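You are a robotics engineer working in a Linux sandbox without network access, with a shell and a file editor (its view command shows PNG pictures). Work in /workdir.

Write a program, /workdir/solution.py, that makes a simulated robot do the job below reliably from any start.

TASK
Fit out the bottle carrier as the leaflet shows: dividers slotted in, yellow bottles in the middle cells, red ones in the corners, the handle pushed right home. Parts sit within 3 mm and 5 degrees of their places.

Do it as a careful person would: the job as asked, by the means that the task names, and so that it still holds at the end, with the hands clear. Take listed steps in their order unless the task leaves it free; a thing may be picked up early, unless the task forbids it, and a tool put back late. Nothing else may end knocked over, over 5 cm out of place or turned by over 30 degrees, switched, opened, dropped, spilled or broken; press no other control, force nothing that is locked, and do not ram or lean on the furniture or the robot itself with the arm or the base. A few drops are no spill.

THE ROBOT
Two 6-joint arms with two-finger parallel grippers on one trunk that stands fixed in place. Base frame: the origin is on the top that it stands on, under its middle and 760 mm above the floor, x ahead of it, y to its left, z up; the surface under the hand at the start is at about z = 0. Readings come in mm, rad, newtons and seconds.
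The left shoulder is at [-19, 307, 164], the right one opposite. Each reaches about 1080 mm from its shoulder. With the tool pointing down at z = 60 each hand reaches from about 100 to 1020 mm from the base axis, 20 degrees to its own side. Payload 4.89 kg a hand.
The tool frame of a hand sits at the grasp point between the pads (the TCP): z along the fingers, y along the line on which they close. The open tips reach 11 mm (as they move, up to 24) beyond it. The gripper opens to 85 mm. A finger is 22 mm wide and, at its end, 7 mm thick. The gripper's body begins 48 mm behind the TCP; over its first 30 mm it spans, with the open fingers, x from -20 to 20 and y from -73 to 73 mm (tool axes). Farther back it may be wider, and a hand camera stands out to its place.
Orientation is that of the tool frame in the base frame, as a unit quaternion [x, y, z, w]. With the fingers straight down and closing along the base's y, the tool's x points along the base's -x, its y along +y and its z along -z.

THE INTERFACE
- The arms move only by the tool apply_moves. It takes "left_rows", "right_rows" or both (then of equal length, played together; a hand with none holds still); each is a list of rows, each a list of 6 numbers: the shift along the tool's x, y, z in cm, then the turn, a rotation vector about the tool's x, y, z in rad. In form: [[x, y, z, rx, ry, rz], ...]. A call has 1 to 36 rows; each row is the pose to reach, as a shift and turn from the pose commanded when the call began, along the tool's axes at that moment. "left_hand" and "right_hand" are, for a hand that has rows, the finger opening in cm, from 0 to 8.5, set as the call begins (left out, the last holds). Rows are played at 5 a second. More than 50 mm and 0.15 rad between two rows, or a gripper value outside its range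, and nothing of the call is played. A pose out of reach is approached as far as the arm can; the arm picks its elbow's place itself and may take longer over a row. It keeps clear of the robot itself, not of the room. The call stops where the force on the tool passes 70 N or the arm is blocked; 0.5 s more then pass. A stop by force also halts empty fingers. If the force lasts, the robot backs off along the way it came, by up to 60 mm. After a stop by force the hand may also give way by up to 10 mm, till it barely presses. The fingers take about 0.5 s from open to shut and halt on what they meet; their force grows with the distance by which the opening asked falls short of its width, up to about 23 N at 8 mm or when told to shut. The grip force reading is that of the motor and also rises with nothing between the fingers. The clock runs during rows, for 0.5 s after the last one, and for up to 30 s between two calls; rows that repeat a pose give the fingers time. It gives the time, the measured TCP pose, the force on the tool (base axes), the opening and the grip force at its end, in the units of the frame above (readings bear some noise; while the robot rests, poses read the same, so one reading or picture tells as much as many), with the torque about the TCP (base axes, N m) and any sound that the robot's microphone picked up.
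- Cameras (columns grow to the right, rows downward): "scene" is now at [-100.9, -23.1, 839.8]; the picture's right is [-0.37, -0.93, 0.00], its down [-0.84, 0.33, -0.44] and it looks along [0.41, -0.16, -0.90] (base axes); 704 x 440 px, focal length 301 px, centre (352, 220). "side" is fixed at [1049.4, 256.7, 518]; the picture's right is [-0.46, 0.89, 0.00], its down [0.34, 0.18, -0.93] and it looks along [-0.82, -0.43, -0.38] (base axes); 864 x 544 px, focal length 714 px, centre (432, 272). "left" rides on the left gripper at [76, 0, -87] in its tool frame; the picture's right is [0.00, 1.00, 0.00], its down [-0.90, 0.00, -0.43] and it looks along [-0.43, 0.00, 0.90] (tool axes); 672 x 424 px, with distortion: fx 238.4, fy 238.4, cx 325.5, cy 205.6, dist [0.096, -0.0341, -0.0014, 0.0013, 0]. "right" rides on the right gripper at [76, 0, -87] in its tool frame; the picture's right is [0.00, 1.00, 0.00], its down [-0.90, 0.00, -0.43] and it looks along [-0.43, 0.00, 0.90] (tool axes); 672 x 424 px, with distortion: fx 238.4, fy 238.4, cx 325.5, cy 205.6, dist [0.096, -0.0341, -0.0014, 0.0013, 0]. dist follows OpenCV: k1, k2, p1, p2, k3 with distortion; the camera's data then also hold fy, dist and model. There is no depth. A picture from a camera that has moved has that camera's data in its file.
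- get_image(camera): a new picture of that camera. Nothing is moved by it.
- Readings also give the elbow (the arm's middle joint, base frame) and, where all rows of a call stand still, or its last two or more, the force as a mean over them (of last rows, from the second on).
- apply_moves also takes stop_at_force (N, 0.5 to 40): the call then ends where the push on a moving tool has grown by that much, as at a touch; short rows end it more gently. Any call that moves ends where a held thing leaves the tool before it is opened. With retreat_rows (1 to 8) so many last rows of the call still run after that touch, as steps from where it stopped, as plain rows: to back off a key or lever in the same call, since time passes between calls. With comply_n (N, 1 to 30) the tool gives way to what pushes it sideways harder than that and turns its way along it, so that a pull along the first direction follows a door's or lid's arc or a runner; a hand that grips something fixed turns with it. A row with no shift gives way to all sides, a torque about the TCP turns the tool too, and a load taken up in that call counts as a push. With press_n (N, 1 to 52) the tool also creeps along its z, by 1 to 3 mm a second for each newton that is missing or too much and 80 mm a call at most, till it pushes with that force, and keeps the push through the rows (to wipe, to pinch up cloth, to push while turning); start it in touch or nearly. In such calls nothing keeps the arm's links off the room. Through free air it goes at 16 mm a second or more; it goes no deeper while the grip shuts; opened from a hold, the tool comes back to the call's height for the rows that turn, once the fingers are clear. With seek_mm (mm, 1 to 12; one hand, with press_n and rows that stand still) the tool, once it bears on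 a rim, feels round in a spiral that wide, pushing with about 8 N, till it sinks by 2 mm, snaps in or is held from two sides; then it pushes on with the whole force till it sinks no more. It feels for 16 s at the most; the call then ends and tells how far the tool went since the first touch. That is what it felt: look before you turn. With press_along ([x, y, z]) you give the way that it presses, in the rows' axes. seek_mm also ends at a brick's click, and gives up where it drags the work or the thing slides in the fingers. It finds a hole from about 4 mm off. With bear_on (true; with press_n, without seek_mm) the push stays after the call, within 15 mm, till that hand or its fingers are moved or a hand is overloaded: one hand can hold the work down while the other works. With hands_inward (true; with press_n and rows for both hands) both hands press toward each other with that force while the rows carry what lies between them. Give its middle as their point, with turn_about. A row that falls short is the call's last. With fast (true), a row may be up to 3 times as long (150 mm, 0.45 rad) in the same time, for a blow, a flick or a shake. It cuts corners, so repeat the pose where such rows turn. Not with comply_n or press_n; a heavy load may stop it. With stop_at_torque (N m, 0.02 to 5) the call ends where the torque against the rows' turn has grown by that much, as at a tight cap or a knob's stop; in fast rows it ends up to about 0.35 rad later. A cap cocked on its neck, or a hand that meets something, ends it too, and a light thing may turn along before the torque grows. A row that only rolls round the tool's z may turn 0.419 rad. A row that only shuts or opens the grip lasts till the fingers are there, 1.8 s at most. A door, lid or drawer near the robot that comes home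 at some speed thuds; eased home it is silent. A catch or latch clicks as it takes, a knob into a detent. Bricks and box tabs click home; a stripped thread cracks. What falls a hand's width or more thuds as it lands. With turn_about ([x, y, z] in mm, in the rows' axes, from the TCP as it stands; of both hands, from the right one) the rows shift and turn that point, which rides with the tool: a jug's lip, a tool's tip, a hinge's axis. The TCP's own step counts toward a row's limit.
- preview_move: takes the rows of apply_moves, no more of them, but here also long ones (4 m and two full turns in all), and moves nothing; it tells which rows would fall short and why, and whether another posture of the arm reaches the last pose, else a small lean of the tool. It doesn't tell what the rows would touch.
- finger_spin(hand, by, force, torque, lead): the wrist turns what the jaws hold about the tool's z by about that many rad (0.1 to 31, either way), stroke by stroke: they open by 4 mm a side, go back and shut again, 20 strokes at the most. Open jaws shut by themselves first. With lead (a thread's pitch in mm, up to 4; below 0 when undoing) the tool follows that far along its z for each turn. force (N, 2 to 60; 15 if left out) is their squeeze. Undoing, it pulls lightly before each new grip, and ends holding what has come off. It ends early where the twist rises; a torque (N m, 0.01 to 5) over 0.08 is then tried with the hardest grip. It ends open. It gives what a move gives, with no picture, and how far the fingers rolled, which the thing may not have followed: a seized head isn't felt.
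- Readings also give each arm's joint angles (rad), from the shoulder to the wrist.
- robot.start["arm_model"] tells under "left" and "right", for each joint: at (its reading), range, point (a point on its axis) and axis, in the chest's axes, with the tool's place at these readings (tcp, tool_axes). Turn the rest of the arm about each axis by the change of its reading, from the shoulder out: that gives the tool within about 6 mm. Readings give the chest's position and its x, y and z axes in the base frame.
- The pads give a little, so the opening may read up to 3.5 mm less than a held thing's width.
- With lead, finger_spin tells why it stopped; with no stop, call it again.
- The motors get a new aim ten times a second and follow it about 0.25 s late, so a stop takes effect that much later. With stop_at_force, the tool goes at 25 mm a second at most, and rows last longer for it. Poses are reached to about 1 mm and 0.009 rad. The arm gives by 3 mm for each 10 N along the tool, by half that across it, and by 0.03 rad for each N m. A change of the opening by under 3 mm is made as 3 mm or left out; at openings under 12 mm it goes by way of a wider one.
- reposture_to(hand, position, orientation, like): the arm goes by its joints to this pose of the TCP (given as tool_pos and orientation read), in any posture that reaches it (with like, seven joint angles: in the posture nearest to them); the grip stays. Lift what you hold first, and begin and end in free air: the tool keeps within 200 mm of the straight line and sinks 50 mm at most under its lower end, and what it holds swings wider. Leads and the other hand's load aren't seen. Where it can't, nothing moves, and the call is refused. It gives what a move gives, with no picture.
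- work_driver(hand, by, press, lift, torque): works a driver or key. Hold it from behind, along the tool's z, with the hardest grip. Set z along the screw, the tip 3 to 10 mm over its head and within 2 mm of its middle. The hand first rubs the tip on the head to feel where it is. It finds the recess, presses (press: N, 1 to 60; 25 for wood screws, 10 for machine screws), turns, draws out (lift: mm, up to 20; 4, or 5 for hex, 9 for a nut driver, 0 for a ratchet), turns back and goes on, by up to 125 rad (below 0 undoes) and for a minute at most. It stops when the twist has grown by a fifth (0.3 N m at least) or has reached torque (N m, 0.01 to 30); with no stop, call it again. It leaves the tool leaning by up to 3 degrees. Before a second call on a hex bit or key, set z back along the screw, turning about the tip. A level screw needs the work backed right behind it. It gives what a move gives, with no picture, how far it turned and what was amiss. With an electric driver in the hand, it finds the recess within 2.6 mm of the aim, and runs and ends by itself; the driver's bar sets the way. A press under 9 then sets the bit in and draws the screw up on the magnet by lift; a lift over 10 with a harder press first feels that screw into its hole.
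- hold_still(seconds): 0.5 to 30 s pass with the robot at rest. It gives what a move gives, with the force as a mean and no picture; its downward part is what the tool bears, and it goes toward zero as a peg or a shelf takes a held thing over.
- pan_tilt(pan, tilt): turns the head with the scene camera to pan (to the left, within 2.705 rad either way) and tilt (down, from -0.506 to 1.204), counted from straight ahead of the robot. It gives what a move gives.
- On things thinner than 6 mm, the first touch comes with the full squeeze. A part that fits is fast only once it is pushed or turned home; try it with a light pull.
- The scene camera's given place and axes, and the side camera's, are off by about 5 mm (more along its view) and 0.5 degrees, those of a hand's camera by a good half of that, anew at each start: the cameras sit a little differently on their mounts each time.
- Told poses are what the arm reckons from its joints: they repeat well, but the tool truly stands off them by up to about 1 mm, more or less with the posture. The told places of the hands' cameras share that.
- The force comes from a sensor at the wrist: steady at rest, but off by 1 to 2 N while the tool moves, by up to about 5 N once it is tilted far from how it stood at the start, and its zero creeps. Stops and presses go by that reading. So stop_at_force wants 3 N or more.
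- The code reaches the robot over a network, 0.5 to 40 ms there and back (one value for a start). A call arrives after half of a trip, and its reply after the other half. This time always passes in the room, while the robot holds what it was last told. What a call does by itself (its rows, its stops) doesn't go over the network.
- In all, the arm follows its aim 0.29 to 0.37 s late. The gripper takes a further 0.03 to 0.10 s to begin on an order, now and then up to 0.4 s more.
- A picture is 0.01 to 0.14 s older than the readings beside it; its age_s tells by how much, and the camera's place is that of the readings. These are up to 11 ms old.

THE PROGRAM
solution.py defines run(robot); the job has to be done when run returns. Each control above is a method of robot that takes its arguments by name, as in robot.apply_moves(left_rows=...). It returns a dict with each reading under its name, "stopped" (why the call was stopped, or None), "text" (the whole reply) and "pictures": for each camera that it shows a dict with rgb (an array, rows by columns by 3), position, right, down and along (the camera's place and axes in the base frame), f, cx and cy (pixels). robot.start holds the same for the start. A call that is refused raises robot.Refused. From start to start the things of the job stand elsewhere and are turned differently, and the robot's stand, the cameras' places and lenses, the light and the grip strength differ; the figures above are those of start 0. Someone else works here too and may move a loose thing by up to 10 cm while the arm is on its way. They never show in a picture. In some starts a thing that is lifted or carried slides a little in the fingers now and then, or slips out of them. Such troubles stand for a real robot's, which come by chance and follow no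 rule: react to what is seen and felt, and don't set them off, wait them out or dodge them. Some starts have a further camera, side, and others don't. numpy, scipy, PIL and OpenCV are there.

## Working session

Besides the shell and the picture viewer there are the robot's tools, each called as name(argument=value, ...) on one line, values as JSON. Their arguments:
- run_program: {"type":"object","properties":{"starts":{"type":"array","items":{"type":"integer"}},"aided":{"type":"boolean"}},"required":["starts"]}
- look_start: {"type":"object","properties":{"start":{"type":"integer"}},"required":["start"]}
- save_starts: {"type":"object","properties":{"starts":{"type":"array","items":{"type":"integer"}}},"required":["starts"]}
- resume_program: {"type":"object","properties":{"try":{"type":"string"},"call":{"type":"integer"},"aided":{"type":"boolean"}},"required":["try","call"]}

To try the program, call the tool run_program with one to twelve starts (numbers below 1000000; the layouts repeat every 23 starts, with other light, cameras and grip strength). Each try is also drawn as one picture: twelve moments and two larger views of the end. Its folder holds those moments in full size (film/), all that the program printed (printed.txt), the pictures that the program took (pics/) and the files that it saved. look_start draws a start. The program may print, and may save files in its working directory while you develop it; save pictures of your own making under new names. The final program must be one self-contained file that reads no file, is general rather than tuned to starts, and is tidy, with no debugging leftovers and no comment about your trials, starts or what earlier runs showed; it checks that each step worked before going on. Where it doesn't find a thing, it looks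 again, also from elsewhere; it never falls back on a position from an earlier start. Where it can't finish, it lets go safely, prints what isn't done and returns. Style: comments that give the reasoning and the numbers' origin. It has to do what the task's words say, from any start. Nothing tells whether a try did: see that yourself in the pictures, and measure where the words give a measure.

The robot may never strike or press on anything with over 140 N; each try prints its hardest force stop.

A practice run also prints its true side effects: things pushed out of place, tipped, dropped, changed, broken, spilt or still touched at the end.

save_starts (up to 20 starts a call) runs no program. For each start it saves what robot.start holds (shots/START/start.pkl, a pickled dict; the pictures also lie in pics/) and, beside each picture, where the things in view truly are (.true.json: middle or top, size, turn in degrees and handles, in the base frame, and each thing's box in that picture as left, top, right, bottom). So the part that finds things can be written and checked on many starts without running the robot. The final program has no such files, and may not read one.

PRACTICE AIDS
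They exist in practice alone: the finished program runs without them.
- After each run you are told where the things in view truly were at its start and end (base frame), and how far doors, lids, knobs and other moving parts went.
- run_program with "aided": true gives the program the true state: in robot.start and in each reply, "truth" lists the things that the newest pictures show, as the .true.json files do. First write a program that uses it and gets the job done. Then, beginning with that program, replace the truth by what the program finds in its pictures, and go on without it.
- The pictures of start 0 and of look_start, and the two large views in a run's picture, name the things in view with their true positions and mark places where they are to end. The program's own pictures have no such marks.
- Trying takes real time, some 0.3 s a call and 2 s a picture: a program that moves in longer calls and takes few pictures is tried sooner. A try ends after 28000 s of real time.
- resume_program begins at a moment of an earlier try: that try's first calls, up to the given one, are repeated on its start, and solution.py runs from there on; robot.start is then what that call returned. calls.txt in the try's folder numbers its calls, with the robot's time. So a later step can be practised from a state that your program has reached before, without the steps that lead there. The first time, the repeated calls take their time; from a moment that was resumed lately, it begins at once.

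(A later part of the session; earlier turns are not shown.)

```bash
cd /workdir; cat src/g_scene.py src/h_ways.py
```

```text
# ------------------------------------------------------------------ knowing where everything is

STOCK = {("long", None): 1, ("short", None): 2, ("bottle", "yellow"): 2, ("bottle", "red"): 4, ("handle", None): 1}
# The patterns to look for, and the heights at which their origins may rest: on a board, or on the table beside it.
RESTS = [("bottle", BOARD_TOP), ("handle", CRADLE), ("long", BOARD_TOP), ("short", BOARD_TOP),
         ("bottle", 0.0), ("long", 0.0), ("short", 0.0),
         *(("fallen " + kind, base + half) for base in (0, BOARD_TOP)
           for kind, half in (("bottle", BOTTLE_RADIUS), ("handle", ROD_RADIUS), ("long", SHEET / 2), ("short", SHEET / 2)))]
# The share of its outline that has to lie on edges for a thing to count as seen. It is about 0.75 where the thing is,
# and 0.25 to 0.4 by chance.
PROOF = {"carrier": 0.45, "long": 0.5, "short": 0.5, "handle": 0.45, "bottle": 0.46}


class Mishap(Exception):
    """A step went wrong, and has to be begun again."""


def in_view(fit):
    """Whether enough of a thing's outline is in the picture to judge it by: 100 mm of a part's, 400 mm of the carrier's."""
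    return fit.count >= (100 if fit.thing.kind == "carrier" else 25)


def seen(fit):
    return in_view(fit) and fit.support >= PROOF[fit.thing.kind]


def plain(fit):
    """Shifted along its length, a thing still lays much of its outline on edges; so only a wide pass is beyond doubt."""
    return in_view(fit) and fit.support >= PROOF[fit.thing.kind] + 0.12


def verify(views, thing, others):
    """Fit a thing to all views. The cameras disagree by a few mm, so each view has its own say on whether it is there."""
    fit = refit(views, thing, others, 8)
    if len(views) > 1:
        singles = [refit([view], Thing(thing.kind, fit.pose), others, 4, search=False) for view in views]
        fit.support = np.average([some.support for some in singles], weights=[some.count + 1e-6 for some in singles])
    return fit


class Scene:
    """The cameras, and what they have shown so far."""

    def __init__(self, body):
        self.body, self.things = body, body.things
        self.things.append(Thing("fixtures", np.eye(4)))
        self.mounts = {camera: np.eye(4) for camera in (*HANDS, "scene")}   # corrections of the cameras' told places
        self.casts = {}         # and of their colours, from the first picture of each
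        self.carrier = None
        self.seats = {}         # the parts that are in the carrier, with their poses in its frame

    def look(self, camera):
        picture = self.body.robot.get_image(camera=camera)["pictures"][camera]
        picture = dict(picture, rgb=picture["rgb"] / self.casts.setdefault(camera, colour_cast(picture["rgb"])))
        for hand, load in self.body.load.items():
            if load:
                load[0].pose = self.body.tool(hand) @ inverse(load[1])
        balls = np.vstack([self.body.balls(hand) for hand in HANDS])
        housing = np.linalg.norm(balls[:, :3] - picture["position"], axis=1) < balls[:, 3] + 30
        return View(picture, self.mounts[camera], balls[~housing])

    def look_from(self, hand, poses):
        """Pictures from those of the tool poses that the hand can get to."""
        return [self.look(hand) for T in poses if not self.body.travel(hand, T)]

    def loose(self):
        held = [load[0] for load in self.body.load.values() if load]
        return [thing for thing in self.things if (thing.kind, thing.colour) in STOCK and thing not in self.seats and thing not in held]

    def besides(self, part):
        return [thing for thing in self.things if thing is not part]

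    def missing(self, kind, colour):
        return STOCK[kind, colour] - sum((thing.kind, thing.colour) == (kind, colour) for thing in self.things)

    def move_carrier(self, where):
        # Its x points to the robot's right, the end at which the leaflet shows the handle going in.
        self.carrier.pose = where @ turn(Z, 180 * (where[1, 0] > 0))
        for part, seat in self.seats.items():
            part.pose = self.carrier.pose @ seat

    def discover(self, views, name, base, others, accept=lambda thing: True):
        """The best fit of a pattern in the views that does not overlap one of the others, or None."""
        best, most = None, 0
        pattern = PATTERNS[name]
        hopefuls = ((score, thing) for score, thing in candidates(views, pattern, base, others) if accept(thing) and not overlaps(thing, others))
        for score, thing in islice(hopefuls, 5):
            fit = verify(views, thing, others)
            if seen(fit) and score * fit.support > most and not overlaps(Thing(thing.kind, fit.pose), others):
                best, most = fit, score * fit.support
                if plain(fit):
                    break
        return best

    def gather(self, views):
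        """Add the parts that are still missing, as far as the views show them; first those that are beyond doubt."""
        for sure, (name, base) in product((plain, seen), RESTS):
            kind = PATTERNS[name].kind
            while any(self.missing(*sort) > 0 for sort in STOCK if sort[0] == kind):
                fit = self.discover(views, name, base, self.things, lambda thing: self.missing(thing.kind, thing.colour) > 0)
                if not fit or not sure(fit):
                    break
                self.things.append(Thing(kind, fit.pose, fit.thing.colour))

    def look_down(self):
        """The head's picture of the table, with both arms out of its way."""
        for hand in HANDS:      # straight up first, as it may not yet be known what stands round them
            if self.body.aim[hand][2, 3] < 415:
                self.body.go(hand, raised(self.body.aim[hand], 420))
        for hand in sorted(("right", "left"), key=self.body.usual, reverse=True):     # a change of posture needs most room
            self.body.park(hand)
        self.body.now = self.body.robot.pan_tilt(pan=0.0, tilt=1.15)
        return self.look("scene")

    def lookouts(self, hand, wide):
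        """Tool poses from which a hand's camera looks straight down (a lean of 25) on its own side of the carrier."""
        y = self.carrier.pose[1, 3] if self.carrier else 0
        spots = [(480, 0), (480, 200), (300, 330), (480, 400)] if wide else [(380, 180), (360, 300)]
        return [hand_down((x, y + SIDE[hand] * out, 340), 0, 25) for x, out in spots]

    def find_carrier(self, views):
        fit = self.discover(views, "carrier", 0.0, self.things[:1])
        if fit and not self.carrier:
            self.carrier = Thing("carrier", fit.pose)
            self.things.append(self.carrier)
        if fit:
            self.move_carrier(fit.pose)
        return bool(fit)

    def calibrate(self, hand):
        """Turning the hand over the carrier tells the camera's true mount from the carrier's true place."""
        views = []
        for yaws in ((0, 90, -90), (45, -45)):
            views += self.look_from(hand, [hand_down(self.carrier.pose[:3, 3] + 290 * Z, SIDE[hand] * yaw, 10) for yaw in yaws])
            result = calibrate(views, self.carrier, self.things)
            if result:
                self.mounts[hand] = result[0]
                self.move_carrier(result[1])
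                for view in views:
                    view.pose = view.told @ result[0]
                return views
            self.find_carrier(views[-1:])
        raise Stuck(f"the {hand} camera did not show the carrier clearly")

    def survey(self, first=False):
        """Find the carrier and all loose parts afresh: with the head, then with the hands, from more places if need be."""
        head = self.look_down()
        if not self.carrier or not seen(refit([head], self.carrier, self.things, 15)):
            if not self.find_carrier([head]) and not self.find_carrier(self.look_from("left", self.lookouts("left", True))):
                raise Stuck("the carrier was not found")
        views = []
        for hand in ("right", "left"):
            views += self.calibrate(hand) if first else []
            views += self.look_from(hand, self.lookouts(hand, False))
        # The head's camera is about 10 mm off at the table; the carrier, which the hands have measured, sets it right.
        fit = refit([head], self.carrier, self.things, 15)
        if seen(fit):
            head.pose = self.carrier.pose @ inverse(fit.pose) @ head.pose
            self.mounts["scene"] = inverse(head.told) @ head.pose
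        upended = [thing for thing in self.loose() if on_end(thing)]    # only the hands stand a divider so
        for hand in (None, "left", "right"):
            views += self.look_from(hand, self.lookouts(hand, True)) if hand else [head]
            for thing in self.loose():
                self.things.remove(thing)
            self.things += [thing for thing in upended if seen(verify(views, thing, self.things))]
            self.gather(views)
            if not any(self.missing(*sort) for sort in STOCK):
                break

    def follow(self, view, thing, sure=plain):
        """Check a resting thing against a picture, and search for it unless that leaves one sure. Tells if it was seen."""
        fit = likelier(refit([view], thing, self.things, 1.5, search=False), refit([view], thing, self.things, 8), 0.06)
        if in_view(fit) and not sure(fit):
            others = [other for other in self.things if other is not thing and not (thing is self.carrier and other in self.seats)]
            rests = [("carrier", 0.0)] if thing is self.carrier else [rest for rest in RESTS if PATTERNS[rest[0]].kind == thing.kind]

            def near(new):      # someone may move a thing by 100 mm
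                return new.colour == thing.colour and np.linalg.norm(middle(new) - middle(thing)) < 150

            for name, base in rests:
                fit = likelier(fit, self.discover([view], name, base, others, near), 0.12 if seen(fit) else 0.04)
        if seen(fit) and thing is self.carrier:
            self.move_carrier(fit.pose)
        elif seen(fit):
            thing.pose = fit.pose
        return seen(fit)

    def review(self, hand, part):
        """Look at a part that is about to be taken, and at what stands round it. Tells if the part is there.

        A divider on its end merges with the wall on which it leans, so that is left for the fingers to tell."""
        view = self.look(hand)
        for thing in [self.carrier, *self.loose()]:
            if thing is not part and not on_end(thing) and np.linalg.norm((middle(thing) - middle(part))[:2]) < 200:
                self.follow(view, thing, sure=seen)
        return on_end(part) or self.follow(view, part)
# ------------------------------------------------------------------ how each part is held and where it goes

CLEAR = END_TOP + 18            # whatever is this high passes over the carrier, the tallest of the things
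HOME = END_OUTER - ROD_LENGTH   # where the handle's tip is when its knob meets the end board
# With its tip here the handle's middle of mass, 135 mm back, is in the outer half of the first hole. If it tips
# at all, its tip goes up, away from the bottles' caps.
BALANCED = -31.0
LEVEL = inverse(ON_SIDE)
TIGHT, AMPLE = 2.0, 12.0        # the least clearance accepted, and one beyond which more is no better


def threaded(u):
    """The handle in the line of the two holes, with its tip at u."""
    return shift(u, 0, HOLE_HEIGHT) @ ON_SIDE


# The leaflet's steps, with each part's place in the carrier's frame. Parts come in from its +y side, so far cells go first.
STEPS = [("long", None, shift(0, 0, FLOOR)),
         *(("short", None, shift(u, 0, FLOOR) @ turn(Z, 90)) for u in (CELL / 2, -CELL / 2)),
         *(("bottle", "yellow", shift(0, v, FLOOR)) for v in (-CELL / 2, CELL / 2)),
         *(("bottle", "red", shift(u, v, FLOOR)) for u in (CELL, -CELL) for v in (-CELL / 2, CELL / 2)),
         ("handle", None, threaded(HOME))]


def across_side(z, lean, back):
    """Grips on a lying turned part at z along its axis, with the TCP short of the axis by back, and the camera on either side."""
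    return [LEVEL @ hand_down((z, 0, 0), 0, lean) @ turn(Z, flip) @ shift(0, 0, -back) for flip in (0, 180)]


def across_face(z, width, depth):
    """Grips on either face of a lying divider, on a width centred at z. One corner of each finger tip dips in by depth."""
    return [shift(0, 0, z) @ turn(X, side) @ hand_down((0, 0, SHEET / 2 - depth), 0, lean) @ shift(11, 0, -tip_reach(width))
            for lean in (45, 37, 30) for side in (90, -90)]


def on_face(kind, opening):
    """Tool poses with both finger tips on the middle of a lying divider's face."""
    faces = [shift(0, 0, SHEET_SIZE[kind][1] / 2) @ turn(X, side) for side in (90, -90)]
    return [face @ hand_down((0, 0, SHEET / 2 + tip_reach(opening)), yaw) for yaw in range(0, 360, 45) for face in faces]


def by_corner(kind):
    """Grips on a divider's top corner; first those with the camera uppermost while it stands on its other end."""
    length, height = SHEET_SIZE[kind]
    return [hand_down((length / 2 - 8, 0, height - 8), 0, lean) @ turn(Z, flip) for flip in (180, 0) for lean in (45, 57, 68)]


# grips: poses of the tool in the part's frame, the best first. spins: turns about its z after which the part is the same.
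# The fingers' opening on the way to it, what they read while they hold it (the pads give), and their opening to leave it.
# feel: how far beyond the grip the fingers creep on until they touch, where its depth is too fine for a camera.
Hold = namedtuple("Hold", "grips spins opening width release feel", defaults=[0])
HOLDS = {
    # A divider is held by its top, about 30 mm deep so that a slide does not lose it, and leaning so that the camera
    # sees both of its ends. The short one is held off its middle, where the finger tips would meet the long one.
    "long": Hold([hand_down((x, 0, 64), 0, lean) for x, lean in ((0, 12), (0, 15), (10, 5))], (0, 180), 35, 6, 16),
    "short": Hold([hand_down((x, 0, z), 0, lean) for x, z, lean in ((32, 86, 25), (35, 84, 30))], (0, 180), 35, 6, 16),
    "bottle": Hold([hand_down((0, 0, 163), 0, lean) for lean in (0, 10, -10, 20, -20, 30)], range(-180, 180, 15), 52, 27, 46),
    # By its body, near its middle of mass, and leaning towards the cap: once it is upright the hand still points down a little.
    "fallen bottle": Hold([grip for z, lean in ((45, 30), (60, 30), (60, 38), (75, 25)) for grip in across_side(z, lean, 8)],
                          (0, 12, -12, 22, -22), 68, 54, 80),
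    # A fallen divider is taken by its edges, set on its end, and from there by its faces onto its foot. The short one
    # is wider than the jaws open, but a finger's corner fits 3.5 mm deep into its slot.
    "fallen long": Hold(across_face(37.5, 75, 4.5), (0, 180), 85, 75, 81, feel=4),
    "fallen short": Hold(across_face(65, 54, 3.5), (0, 180), 60, 54, 60, feel=4),
    **{"upended " + kind: Hold(by_corner(kind), (0, 180), 35, 6, 30) for kind in SHEET_SIZE},
    **{"pressed " + kind: Hold(on_face(kind, 45), (0,), 45, None, 45, feel=4) for kind in SHEET_SIZE},
    # Far enough back that the fingers are still outside the carrier when the handle is balanced in the first hole.
    "handle": Hold([grip for lean in (10, 0, -10, 18) for back in (13, 17) for grip in across_side(160, lean, back)],
                   (0, 8, -8, 16, -16, 26, -26), 36, 15.5, 40),
    # Far enough from the tip that the fingers are clear of the second end board when the handle is home.
    "threaded handle": Hold([grip for lean, back in ((0, 12), (10, 12), (-10, 12), (0, 17)) for grip in across_side(48, lean, back)],
                            (0, 15, -15), 32, 15.5, 32),
}


def ways_in(kind, seat, height=0):
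    """Ways into a seat, as the part's poses in the carrier's frame. The last but one is just inside the opening.

    They begin 20 mm beside the carrier, on the side away from the robot, and at least at this height."""
    if kind == "handle":
        # First alongside the carrier, since from before the hole the hand's camera sees neither hole nor carrier.
        before = threaded(END_OUTER + 15)
        approach = [raised(T, max(height, HOLE_HEIGHT)) for T in (shift(0, 120) @ threaded(-60), shift(0, 50) @ before, before)]
        ways = [distinct([*approach, before, threaded(END_INNER - 10), threaded(BALANCED)])]
    elif kind == "threaded handle":
        ways = [[*map(threaded, (-END_INNER + 15, -END_INNER - 10, HOME))]]
    else:
        # The long divider has only 0.5 mm to spare at each end, so it passes between the tall ends turned a little.
        # A corner bottle keeps 4 mm further from them till it is over its cell.
        asides = {"long": [turn(Z, 20), turn(Z, -20)], "short": [np.eye(4), turn(Z, 12), turn(Z, -12)],
                  "bottle": [shift(-4 * np.sign(seat[0, 3]))]}[kind]
        low, inside = (113, 65) if kind == "bottle" else (93, 70)   # low is 13 mm over the short dividers, or 11 over the walls
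        ways = []
        for aside in asides:
            above = raised(seat @ aside, max(height, low))
            beside = shift(0, HALF_OUTER + 20 - (place_balls(above, PART_BALLS[kind]) @ (0, 1, 0, -1)).min())
            ways.append(distinct([beside @ above, above, raised(above, low), raised(seat, low), raised(seat, inside), seat]))
    return [[T @ turn(Z, spin) for T in way] for way in ways for spin in HOLDS[kind].spins]


def open_ways(kind, seat, frame, others):
    """The ways into a seat that the part itself has room to begin: low ones, or else those over what stands before it."""
    for height in (0, CLEAR):
        ways = [way for way in ways_in(kind, seat, height)
                if clearance(np.vstack([place_balls(frame @ T, PART_BALLS[kind]) for T in straight(*way[:2], 9)]), others) > TIGHT]
        if ways:
            break
    return ways


def lifted(kind, T, above=CLIP_TOP + 26, least=30):
    """A part's pose straight over T, by at least so much, at which all of it is above a height.

    The usual height clears the clips even if the part slides 25 mm down in the fingers."""
    return shift(0, 0, max(above - lowest(place_balls(T, PART_BALLS[kind])), least)) @ T


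def ways_down(kind, spots, others):
    """Ways to stand a part on any of these spots that is free, in the base frame."""
    ends = [pose(spot) @ turn(Z, spin) for spot in spots for spin in range(0, 360, 20)]
    return [[lifted(kind, end), end] for end in ends if clearance(place_balls(end, PART_BALLS[kind]), others) > 15]


def ways_onto_end(kind, carrier, tilt=8):
    """Ways to stand a divider on its end. Left free it would topple from a tilt of 2 degrees, so it leans on the carrier."""
    length, height = SHEET_SIZE[kind]
    leaning = shift(0, HALF_OUTER + 1 + WALL_TOP * np.tan(np.radians(tilt))) @ turn(X, tilt) @ shift(0, SHEET / 2)
    ends = [raised(carrier, 0) @ shift(u) @ leaning @ turn(Z, spin) @ shift(height / 2, 0, length / 2) @ turn(Y, -90)
            for u in (-70, -45, 45, 70) for spin in (0, 180)]
    return [[lifted(kind, end), end] for end in ends]


def over(T, least=0):
    """The tool's pose straight above T, and at least so much, at which the finger tips clear everything."""
    return raised(T, max(T[2, 3] + least, CLEAR + 30))


def poised(T, distance=55):
    """The tool's pose so far up from a grip, square to the line on which the fingers close.

    Coming from there, even a rolled hand keeps the part midway between its fingers."""
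    return pose(distance * unit(Z - T[2, 1] * T[:3, 1])) @ T


def descent(T):
    """The way down to a grip."""
    return [over(poised(T), 15), poised(T), T]


Plan = namedtuple("Plan", "hand hold way")      # hold: the tool's pose in the part's frame


def merit(body, hand, path, opening, part, grip=None):
    """The room along a path of tool poses, to a part or with the part in a grip; below TIGHT it won't do.

    Some is taken off for a hand that is rolled sideways, and for an elbow within 39 degrees of straight: a part that
    slides in the fingers may call for 40 mm more reach."""
    arm = body.arms[hand]
    if not arm.reaches(path, spare=1) or any(close(path[-1], T, (12, 8)) for T in body.shunned):
        return -np.inf
    stretch = max(0.78, *(np.cos(arm.joints(T)[2]) for T in path)) - 0.78
    poses = [T for A, B in zip(path, path[1:]) for T in straight(A, B, int(gap(A, B)[0] / 30) + 2)]
    ground = np.clip(lowest(place_balls(part.pose, PART_BALLS[part.kind])), 0, BOARD_TOP)    # the table or a board
    load = None if grip is None else (part, grip)
    room = body.room(hand, poses[::-1], opening, load, but=[part], ground=ground, need=TIGHT, fitting=True)
    return min(room, AMPLE) - 6 * abs(path[-1][2, 1]) - 50 * stretch if room >= TIGHT else -np.inf


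def choose(body, hands, part, hold, frame, ways, carried=True):
    """The roomiest plan to take a part and bring it along one of the ways (given in frame), with its score."""
    best, most = None, -np.inf
    for second, hand in enumerate(hands):
        arm = body.arms[hand]
        for rank, grip in enumerate(hold.grips):
            handicap = 2 * second + 0.4 * rank      # in mm of room, for a hand and a grip that are not the first choice
            if most >= AMPLE - 1.5 - handicap:
                break
            takes = [turn(Z, spin) @ grip for spin in hold.spins]
            takes = [(merit(body, hand, descent(part.pose @ take), hold.opening, part), take) for take in takes]
            takes = [(room, take, arm.joints(part.pose @ take)[5]) for room, take in takes if room > -np.inf]
            puts = [(merit(body, hand, [frame @ T @ grip for T in way], hold.release + 4, part, grip), way) for way in ways if takes]
            puts = [(room, way, arm.joints(frame @ way[0] @ grip)[5]) for room, way in puts if room > -np.inf]
            # Each radian that the wrist has to roll counts as a little less room, and more so with a load.
            pairs = [(min(room, later) - handicap - 0.2 * abs(roll) - 0.5 * abs(roll - then), take, way)
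                     for room, take, roll in takes for later, way, then in puts]
            for score, take, way in sorted(pairs, key=lambda pair: -pair[0])[:6]:
                ends = lifted(part.kind, part.pose) @ take, frame @ way[0] @ grip
                if score > most and (not carried or body.route(hand, *ends, hold.width, (part, take), body.parked[OTHER[hand]])):
                    # The way is made to fit the part's own frame, whichever spin it is taken at.
                    best, most = Plan(hand, take, [T @ grip @ inverse(take) for T in way]), score
    return most, best
```

```bash
cd /workdir; cat src/i_job.py
```

```text
# ------------------------------------------------------------------ the job

ATTEMPTS = 12
GENTLE, FIRM = 8.0, 20.0        # N; the force sensor is off by up to 5 N while the arm moves
# How far a part may lie otherwise in the fingers, along and about the tool's axes: if it has not slid, if it has,
# and if it has slid far. The flat pads fix three of the six.
SLIDES = [(2, 0.8, 3, 0.5, 3, 0.4), (6, 0.8, 10, 0.5, 8, 0.4), (15, 0.8, 28, 0.5, 22, 0.4)]
# A divider that slides down onto its clips is dragged further still, up to the finger tips' rim. That is too wide
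# for one search, so it is sought round each of these.
DRAGS = [shift(x, 0, z) @ turn(Y, pitch) for x in range(-24, 25, 12) for z in (-16, 0, 16, 32) for pitch in (-15, 0, 15)]
# The same for a bottle, about its cap. Hanging from that it slides only along its axis, and it tilts only at a touch.
# Till then the grip tells its tilt better than a picture, which may be 2 degrees off.
HANGS = [(1.5, 1.5, 4, 0, 0, 0), (1.5, 1.5, 25, 0, 0, 0), (1.5, 1.5, 25, 0, 9, 0)]
# The width of a part's opening beyond its own, which is the stride of a search for it, and how far off (mm, degrees)
# the part may be measured though it is where it should be. Along their axes turned parts are measured badly.
STRIDE = {"long": 1.0, "short": 1.0, "bottle": 2.0, "handle": 4.0}
LEEWAY = {"long": (2.5, 2), "short": (2.5, 2), "bottle": (8, 4), "handle": (6, 4)}
# The tries at one leg of a way: strides aside along the part's x and y, and the force at which it stops. A divider
# whose corner lands on a wall turns in the fingers from about 6 N on.
TRIES = [(0, 0, 6), (-1, 0, 6), (1, 0, 6), (0, 1, 7), (0, -1, 7), (-2, 0, 7), (2, 0, 7), (0, 0, 12)]


def name(kind, colour):
    return f"{kind} divider" if kind in SHEET_SIZE else f"{colour} {kind}" if colour else kind


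class Job:
    def __init__(self, robot):
        self.body = Body(robot)
        self.scene = Scene(self.body)
        self.origin = None      # where the part in hand was taken from
        self.hold = None        # how it is held
        self.touched = False    # and whether it has met anything since
        self.spots = []         # where bottles have stood: known to be flat

    # ---------------------------------------------------------- taking a part

    def hands_for(self, part):
        """The hand on the part's side of the carrier comes first."""
        return HANDS if middle(part)[1] > self.scene.carrier.pose[1, 3] else HANDS[::-1]

    def reach(self, part, plan, hold):
        """Come down on a part in two stages with a look before each, as it may have been moved."""
        body, hand = self.body, plan.hand

        def give_up(reason):
            body.shunned.append(goal)       # another grip gives another view and another way
            raise Mishap(reason)

        goal = part.pose @ plan.hold
        if body.travel(hand, descent(goal)[0], hold.opening):
            give_up("the hand did not get over it")
        for stage in (poised, partial(poised, distance=hold.feel)):
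            if not self.scene.review(hand, part):
                give_up("it is not where it was")
            expected, goal = goal, part.pose @ plan.hold
            if max(gap(expected, goal)) > 15:
                raise Mishap("it has been moved")
            if body.room(hand, [poised(goal, distance) for distance in (0, 25, 55, 90)], hold.opening, but=[part], ground=-5) < 0:
                give_up("something is in the hand's way")
            if body.go(hand, raised(poised(goal), body.aim[hand][2, 3]), stage(goal), touch=GENTLE) and not hold.feel:
                give_up("the fingers met something on their way down")
        if hold.feel:
            body.go(hand, poised(goal, -hold.feel), step=3, touch=5)
            part.pose = body.tool(hand) @ inverse(plan.hold)

    def take(self, part, plan, hold):
        self.reach(part, plan, hold)
        self.shut(part, plan, hold)
        if self.move(plan.hand, lifted(part.kind, self.origin), step=12):
            raise Mishap("it caught on something while it was lifted")

    def shut(self, part, plan, hold):
        self.body.grip(plan.hand, 0)
        if abs(self.body.width(plan.hand) - hold.width) > 3.5:
            raise Mishap("the fingers did not close on it")
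        # The pads centre the part and set it square, wherever the pictures had it. In their plane it is held as it stood.
        off = inverse(part.pose @ plan.hold) @ self.body.tool(plan.hand)
        grip = plan.hold @ pose(off[:3, 3] * (1, 0, 1), rotation(rotation_vector(off) * Y))
        self.body.load[plan.hand], self.origin, self.hold, self.touched = (part, grip), part.pose, hold, False

    # ---------------------------------------------------------- carrying it

    def check_held(self, hand, trouble):
        if trouble == "lost" or self.body.width(hand) < 2.5:
            self.body.load[hand][0].pose, self.body.load[hand] = self.origin, None
            raise Mishap("it slipped from the fingers")
        self.touched |= trouble == "touched"
        return trouble

    def move(self, hand, *poses, **how):
        """Bring the part in hand through these poses. Returns as Body.play does."""
        return self.check_held(hand, self.body.go(hand, *(T @ self.body.load[hand][1] for T in poses), **how))

    def carry(self, hand, where):
        """A bottle that is dropped stays upright up to 360 mm/s, a divider only up to 50, and the handle rolls on.
        So these two go at the 25 mm/s of a guarded move."""
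        part, grip = self.body.load[hand]
        if self.check_held(hand, self.body.travel(hand, where @ grip, touch=None if part.kind == "bottle" else FIRM)):
            raise Mishap("it could not be carried over")

    def held_pose(self, hand):
        return self.body.tool(hand) @ inverse(self.body.load[hand][1])

    def measure_load(self, hand, view):
        """Find how the part lies in the fingers now. Tells whether it was seen."""
        part, tool = self.body.load[hand][0], self.body.tool(hand)
        fit = partial(Fit, [view], part, self.scene.things)
        if self.hold is HOLDS["bottle"]:
            y, z = tool[:3, 1], part.pose[:3, 2]
            cap = pose(place(part.pose, (0, 0, (CAP_FOOT + BOTTLE_HEIGHT) / 2)), np.array([cross(y, z), y, z]).T)
            best = likelier(fit(HANGS[0], cap), fit(HANGS[1], cap), 0.06)
            best = likelier(best, fit(HANGS[2], cap), 0.05) if self.touched else best
            found = in_view(best)       # its edges are faint from above, but the fingers' width vouches for it
        else:
            pads = tool @ shift(0, 0, 8)
            best = likelier(fit(SLIDES[0], pads, search=False), fit(SLIDES[1], pads), 0.05)
            if part.kind == "handle":
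                best = best if plain(best) else likelier(best, fit(SLIDES[2], pads), 0.08)
            elif best.support < 0.8:    # with one groove in its top taken for the other, a divider still scores 0.65
                dragged = [Thing(part.kind, pads @ T @ inverse(pads) @ part.pose) for T in DRAGS]
                fits = [Fit([view], thing, self.scene.besides(part), SLIDES[1], pads) for thing in dragged]
                best = likelier(best, max(fits, key=lambda some: some.support * some.count), 0.15)
            found = seen(best)
        if found:
            part.pose = best.pose
            self.body.load[hand] = (part, inverse(best.pose) @ tool)
        return found

    def sight(self, hand):
        """Measure the part in hand and the carrier in one picture, so that the camera's own error cancels.

        Tells of each whether it was seen."""
        view = self.scene.look(hand)
        return self.measure_load(hand, view), self.scene.follow(view, self.scene.carrier)

    def passable(self, hand, way):
        """Whether the hand, as it holds the part now, has the reach and the room for a way."""
        body, load = self.body, self.body.load[hand]
        path = [self.scene.carrier.pose @ T @ load[1] for T in way]
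        return body.arms[hand].reaches(path, spare=0.8) and body.room(hand, path, body.width(hand), load, fitting=True) >= 0

    def arrive(self, hand, way):
        """Bring the part to where its way begins, following the carrier if it has been moved.

        Returns the way, spun about the part's axis if that or a slide in the fingers has made it necessary."""
        carrier = self.scene.carrier
        for _ in range(4):
            expected = carrier.pose
            self.carry(hand, expected @ way[0])
            found = self.sight(hand)
            if not all(found):
                self.move(hand, shift(0, 0, 100) @ expected @ way[0])
                found = np.logical_or(found, self.sight(hand))
            part, grip = self.body.load[hand]
            if part.kind in SHEET_SIZE and grip[2, 3] > SHEET_SIZE[part.kind][1] + 10:      # under 14 mm of it are held
                raise Mishap("it has slid almost out of the fingers")
            for spin in sorted(self.hold.spins, key=abs):
                spun = [T @ turn(Z, spin) for T in way]
                if self.passable(hand, spun):
                    break
            else:
                raise Mishap("its way has become too tight")
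            way = spun
            if all(found) and not spin and max(gap(expected, carrier.pose)) < 6:
                return way
        raise Mishap("the carrier is not where it was" if found[0] else "it cannot be seen in the fingers")

    def leg(self, hand, start, goal, home):
        """One leg of a way, checked by sight. If the part is stopped short, it is drawn back and tried a little aside.

        A leg that brings the part home is firmer, and creeps on past its goal until it meets the stop.
        Returns the step aside with which it got through."""
        part, carrier = self.body.load[hand][0], self.scene.carrier
        stations, first = straight(start, goal, 41), carrier.pose
        snug = 3 * (self.hold is HOLDS["threaded handle"])      # N more: the second hole alone takes up to 6
        past = pose((LEEWAY[part.kind][0] + 2) * unit((goal - start)[:3, 3])) @ goal
        for attempt, (x, y, force) in enumerate(TRIES):
            frame, aside = carrier.pose, shift(STRIDE[part.kind] * x, STRIDE[part.kind] * y)
            if attempt:
                self.move(hand, frame @ start @ aside, touch=FIRM, twist=4)
            stopped = self.move(hand, frame @ start @ aside, frame @ goal @ aside, touch=2 * force if home else force + snug, twist=4)
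            if home:
                stopped = stopped or self.move(hand, frame @ past @ aside, step=2, touch=GENTLE)
                # A stop at the right depth tells more than a picture, in which little of a sunken part shows.
                if stopped and close(self.held_pose(hand), frame @ goal @ aside, LEEWAY[part.kind]):
                    return aside
            if stopped == "short":
                raise Mishap("its way has become too tight")
            # A touch may have pushed the carrier. From before the handle's hole only the head sees enough of it.
            if not self.sight(hand)[1] and stopped and not self.scene.follow(self.scene.look("scene"), carrier):
                raise Mishap("the carrier is not where it was")
            if max(gap(first, carrier.pose)) > 18:
                raise Mishap("the carrier has been moved")
            if close(part.pose, carrier.pose @ goal @ aside, LEEWAY[part.kind]):
                return aside
            reached = min(stations, key=lambda T: sum(gap(carrier.pose @ T, part.pose)))
            start = next(T for T in stations if sum(gap(T, reached)) < 14)
        raise Mishap("it did not go into its opening")

    def advance(self, hand, way, home):
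        """Along a way in the carrier's frame; if that fails, out again along it."""
        for k in range(1, len(way)):
            frame = self.scene.carrier.pose
            try:
                aside = self.leg(hand, way[k - 1], way[k], home and k == len(way) - 1)
                way = [T @ aside for T in way]
            except Mishap:
                if self.body.load[hand]:
                    self.move(hand, *(frame @ T for T in way[k - 1::-1]), touch=FIRM, twist=4)
                raise

    # ---------------------------------------------------------- letting go of it

    def release(self, hand):
        part = self.body.load[hand][0]
        part.pose, self.body.load[hand] = self.held_pose(hand), None
        self.body.grip(hand, self.hold.release)

    def rise(self, hand):
        self.body.go(hand, over(self.body.aim[hand], 30), step=25)

    def set_down(self, hand, where):
        """Lower the part in hand onto a free spot, and let go of it once it rests on something."""
        part = self.body.load[hand][0]
        self.carry(hand, lifted(part.kind, where))
        for height in (25, -8):
            self.measure_load(hand, self.scene.look(hand))
            if self.move(hand, raised(where, self.held_pose(hand)[2, 3]), shift(0, 0, height) @ where, touch=GENTLE):
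                break
        self.release(hand)
        part.pose = where
        # Off the part the way the fingers came onto it, then back along them: a leaning hand must not brush it as it rises.
        off = pose(10 * (where @ inverse(self.origin))[:3, 2]) @ self.body.aim[hand]
        self.body.go(hand, off, off @ shift(0, 0, -50), step=20)
        self.rise(hand)

    def let_go(self):
        """Put back whatever is in a hand, or else down where the hand is, and lift both hands clear."""
        for hand in HANDS:
            for back in (True, False):
                try:
                    if self.body.load[hand]:
                        here = self.held_pose(hand)
                        self.move(hand, lifted(self.body.load[hand][0].kind, here, CLEAR, 0), step=20)
                        self.set_down(hand, self.origin if back else raised(here, self.origin[2, 3]))
                except (Mishap, Stuck, self.body.robot.Refused) as mishap:
                    print(f"While putting a part back: {mishap}.")
            if self.body.tool(hand)[2, 3] < CLEAR + 25 and not self.body.load[hand]:
                self.body.grip(hand, min(self.body.width(hand) + 15, 85))
                self.rise(hand)

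    # ---------------------------------------------------------- the steps

    def no_room(self, purpose):
        """With no other grip left, those that have failed before get another chance."""
        self.body.shunned.clear()
        return Mishap(f"there is no room to {purpose}")

    def turn_over(self, part, hold, ways):
        """Take a part and set it down at the end of one of the ways. Tells whether there was room to do so."""
        _, plan = choose(self.body, self.hands_for(part), part, hold, np.eye(4), ways)
        if plan:
            self.take(part, plan, hold)
            self.set_down(plan.hand, plan.way[-1])
        return bool(plan)

    def drag(self, part, spot):
        """Slide a lying divider to a spot under two finger tips, which hold it better than the table does.

        It is turned a little, too, so that a further attempt has other grips to choose from."""
        hold, across = HOLDS["pressed " + part.kind], pose(spot) @ turn(Z, 20) @ pose(middle(part) * (-1, -1, 0))
        _, plan = choose(self.body, self.hands_for(part), part, hold, np.eye(4), [[part.pose, across @ part.pose]], carried=False)
        if plan:
            self.reach(part, plan, hold)
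            pressed = shift(0, 0, -1.5) @ self.body.tool(plan.hand)     # about 5 N, by the arm's give
            self.body.go(plan.hand, pressed, across @ pressed, step=8)
            part.pose = across @ part.pose
            self.rise(plan.hand)
        return bool(plan)

    def stand_up(self, part):
        """Put a fallen part back on its foot: before the carrier, or a bottle also where another one stood."""
        spots = list(place(raised(self.scene.carrier.pose, 0), [(0, 165, 0), (60, 165, 0), (-60, 165, 0)]))
        if part.kind == "bottle":
            return self.turn_over(part, HOLDS["fallen bottle"], ways_down("bottle", self.spots + spots, self.scene.besides(part)))
        upended = HOLDS["upended " + part.kind]
        ways = [way for way in ways_onto_end(part.kind, self.scene.carrier.pose)
                if any(merit(self.body, hand, descent(way[-1] @ grip), upended.opening, part) > 4
                       for hand in HANDS for grip in upended.grips)]
        upend = partial(self.turn_over, part, HOLDS["fallen " + part.kind], ways)
        roomiest = min(spots, key=lambda spot: abs(spot[1] + 50))    # there a leaning hand is between leaflet and tableware
        if not (on_end(part) or upend() or (self.drag(part, roomiest) and upend())):
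            return False
        return self.turn_over(part, upended, ways_down(part.kind, spots, self.scene.besides(part)))

    def pick(self, kind, colour, seat):
        """The handiest loose part of its sort, and a plan to bring it to its seat."""
        carrier = self.scene.carrier
        parts = [part for part in self.scene.loose() if (part.kind, part.colour) == (kind, colour)]
        if not parts:
            raise Mishap("it was not found")
        if kind != "handle" and not any(map(upright, parts)) and not self.stand_up(parts[0]):
            raise self.no_room("stand it up")
        most, best = -np.inf, None
        for part in sorted(parts, key=lambda part: -middle(part)[0]):     # the front row first, which frees the way for the rest
            if most < AMPLE - 6 and (kind == "handle" or upright(part)):
                ways = open_ways(kind, seat, carrier.pose, self.scene.besides(part))
                score, plan = choose(self.body, self.hands_for(part), part, HOLDS[kind], carrier.pose, ways)
                if score > most:
                    most, best = score, (part, plan)
        if not best:
            raise self.no_room("take it and bring it to its place")
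        return best

    def put_in(self, kind, colour, seat):
        """Bring a part into its seat, or the handle half way. Returns the hand that did it."""
        part, plan = self.pick(kind, colour, seat)
        self.take(part, plan, HOLDS[kind])
        if kind == "bottle":
            self.spots.append(self.origin[:3, 3])
        self.advance(plan.hand, self.arrive(plan.hand, plan.way), home=kind != "handle")
        self.release(plan.hand)
        self.rise(plan.hand)
        self.body.things.remove(part)
        return plan.hand

    def press(self, nearer, spot, force):
        """Press on a spot with shut fingers. Tells how far above it they came to rest, or None if there is no room."""
        body = self.body
        pads = [spot @ hand_down((0, 0, tip_reach(0)), yaw) for yaw in range(0, 360, 30)]
        for hand in (nearer, OTHER[nearer]):
            free = [T for T in pads if body.room(hand, [shift(0, 0, z) @ T for z in (10, 60, 140)], 0) > 5]
            pad = min(free, key=lambda T: abs(body.arms[hand].joints(T)[5] - body.joints(hand)[5]), default=None)
            if free and not body.travel(hand, over(pad), 0):
                body.go(hand, shift(0, 0, -6) @ pad, touch=force)
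                height = body.tool(hand)[2, 3] - pad[2, 3]
                self.rise(hand)
                return height
        return None

    def press_down(self, hand, kind, seat):
        """Feel for a divider's top in its middle. One that is wedged too high is pressed at both ends, which frees it."""
        length, height = SHEET_SIZE[kind]
        for share, force in ((0, 12), (0.35, 25), (-0.35, 25), (0, 30)):
            # The carrier stands on the table, whose height the arm knows better than any camera.
            high = self.press(hand, raised(self.scene.carrier.pose, 0) @ seat @ shift(share * length, 0, height), force)
            if share == 0 and high is not None and high < 2:
                return high > -3
        raise Mishap("it is stuck above its place")

    def overlooks(self):
        """Tool poses high over the carrier: across it, and along it with the camera over the place of the handle's knob."""
        where = self.scene.carrier.pose
        return [hand_down(place(where, (u, 0, 300)), heading(where[:3, 0]) + yaw, 10) for u, yaw in ((15, 90), (50, 180))]

    def push_home(self, hand):
        """Take the half-threaded handle again inside the carrier, and push it through the second hole up to its knob.

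        Tells whether it was found in the first hole."""
        body, scene, hold = self.body, self.scene, HOLDS["threaded handle"]
        views = scene.look_from(hand, self.overlooks())
        if not views or not scene.follow(views[0], scene.carrier):
            raise Mishap("the carrier is not where it was")
        # It may have tipped in the hole, whose play allows 10 degrees, and after a mishap it may be anywhere along it.
        hole = scene.carrier.pose @ shift((END_INNER + END_OUTER) / 2, 0, HOLE_HEIGHT)
        fits = [Fit(views, Thing("handle", scene.carrier.pose @ threaded(u)), scene.things, (20, 1, 1, 0, 11, 11), hole)
                for u in (BALANCED + 40, BALANCED, BALANCED - 40, HOME + 10)]
        # Its wood shows little against the carrier's, but the knob's green leaves no doubt.
        fits = [fit for fit in fits if any(shows_colour(view, fit.thing, fit.pose) for view in views)]
        if not fits:
            return False
        fit = max(fits, key=lambda fit: fit.support)
        part, tip = Thing("handle", fit.pose), place(inverse(scene.carrier.pose), fit.pose[:3, 3])[0]
        _, plan = choose(body, [hand], part, hold, scene.carrier.pose, ways_in("threaded handle", None), carried=False)
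        if not plan:
            raise self.no_room("take it again")
        goal = part.pose @ plan.hold
        if body.travel(hand, poised(goal, 70), hold.opening) or body.go(hand, goal, touch=GENTLE):
            body.shunned.append(goal)
            raise Mishap("the fingers met something on their way down")
        self.shut(part, plan, hold)
        level = shift(max(tip, HOME + 2) - plan.way[0][0, 3]) @ plan.way[0]
        try:
            self.advance(hand, [level, *(T for T in plan.way if T[0, 3] < level[0, 3])], home=True)
        finally:
            if body.load[hand]:
                self.release(hand)
                self.rise(hand)
        return True

    def shows(self, hand, part, seat):
        """Whether a part is seen in its seat: from where the hand is, or else from over the carrier."""
        scene = self.scene
        for T in (None, *self.overlooks()):
            if T is None or not self.body.travel(hand, T):
                view = scene.look(hand)
                scene.follow(view, scene.carrier)
                part.pose = scene.carrier.pose @ seat
                fit = Fit([view], part, scene.things, (5, 5, 5, 0, 0, 0), pose(middle(part)))
                # The task allows 3 mm. A bottle's cell keeps it within that, but it is measured about 1.5 mm worse.
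                near = np.linalg.norm((fit.pose - part.pose)[:2, 3]) < (4.5 if part.kind == "bottle" else 3)
                if near and seen(fit) and shows_colour(view, part, fit.pose):
                    return True
        return False

    def settle(self, hand, kind, colour, seat):
        """Finish a part that is in or on its seat, and check it. Tells whether it is in its place now."""
        part = Thing(kind, self.scene.carrier.pose @ seat, colour)
        if kind in SHEET_SIZE:
            there = self.press_down(hand, kind, seat)
        else:
            there = (kind == "bottle" or self.push_home(hand)) and self.shows(hand, part, seat)
        if there:
            self.scene.things.append(part)
            self.scene.seats[part] = seat
        return there

    def step(self, steps):
        """Do the first of these steps. Returns the index of the one that got done."""
        kind, colour, seat = steps[0]
        for attempt in range(ATTEMPTS):
            try:
                # A part that is gone after a mishap may have dropped into its seat, or into another one for its sort.
                for index, step in enumerate(steps):
                    if attempt and step[:2] == (kind, colour) and self.scene.missing(kind, colour) and self.settle("left", *step):
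                        return index
                if self.settle(self.put_in(kind, colour, seat), kind, colour, seat):
                    return 0
                raise Mishap("it is not in its place")
            except (Mishap, self.body.robot.Refused) as mishap:
                print(f"The {name(kind, colour)}: {mishap}. Looking again.")
            self.let_go()
            self.scene.survey()
        raise Stuck(f"the {name(kind, colour)} could not be put in")


def run(robot):
    job = Job(robot)
    left = list(STEPS)
    try:
        job.scene.survey(first=True)
        while left:
            left.pop(job.step(left))
        for hand in HANDS:
            job.body.park(hand)
    except (Stuck, robot.Refused) as trouble:
        print(f"Stopped: {trouble}.")
        job.let_go()
    print("Not done: " + ", ".join(name(*step[:2]) for step in left) + "." if left else "The carrier is fitted out.")
```

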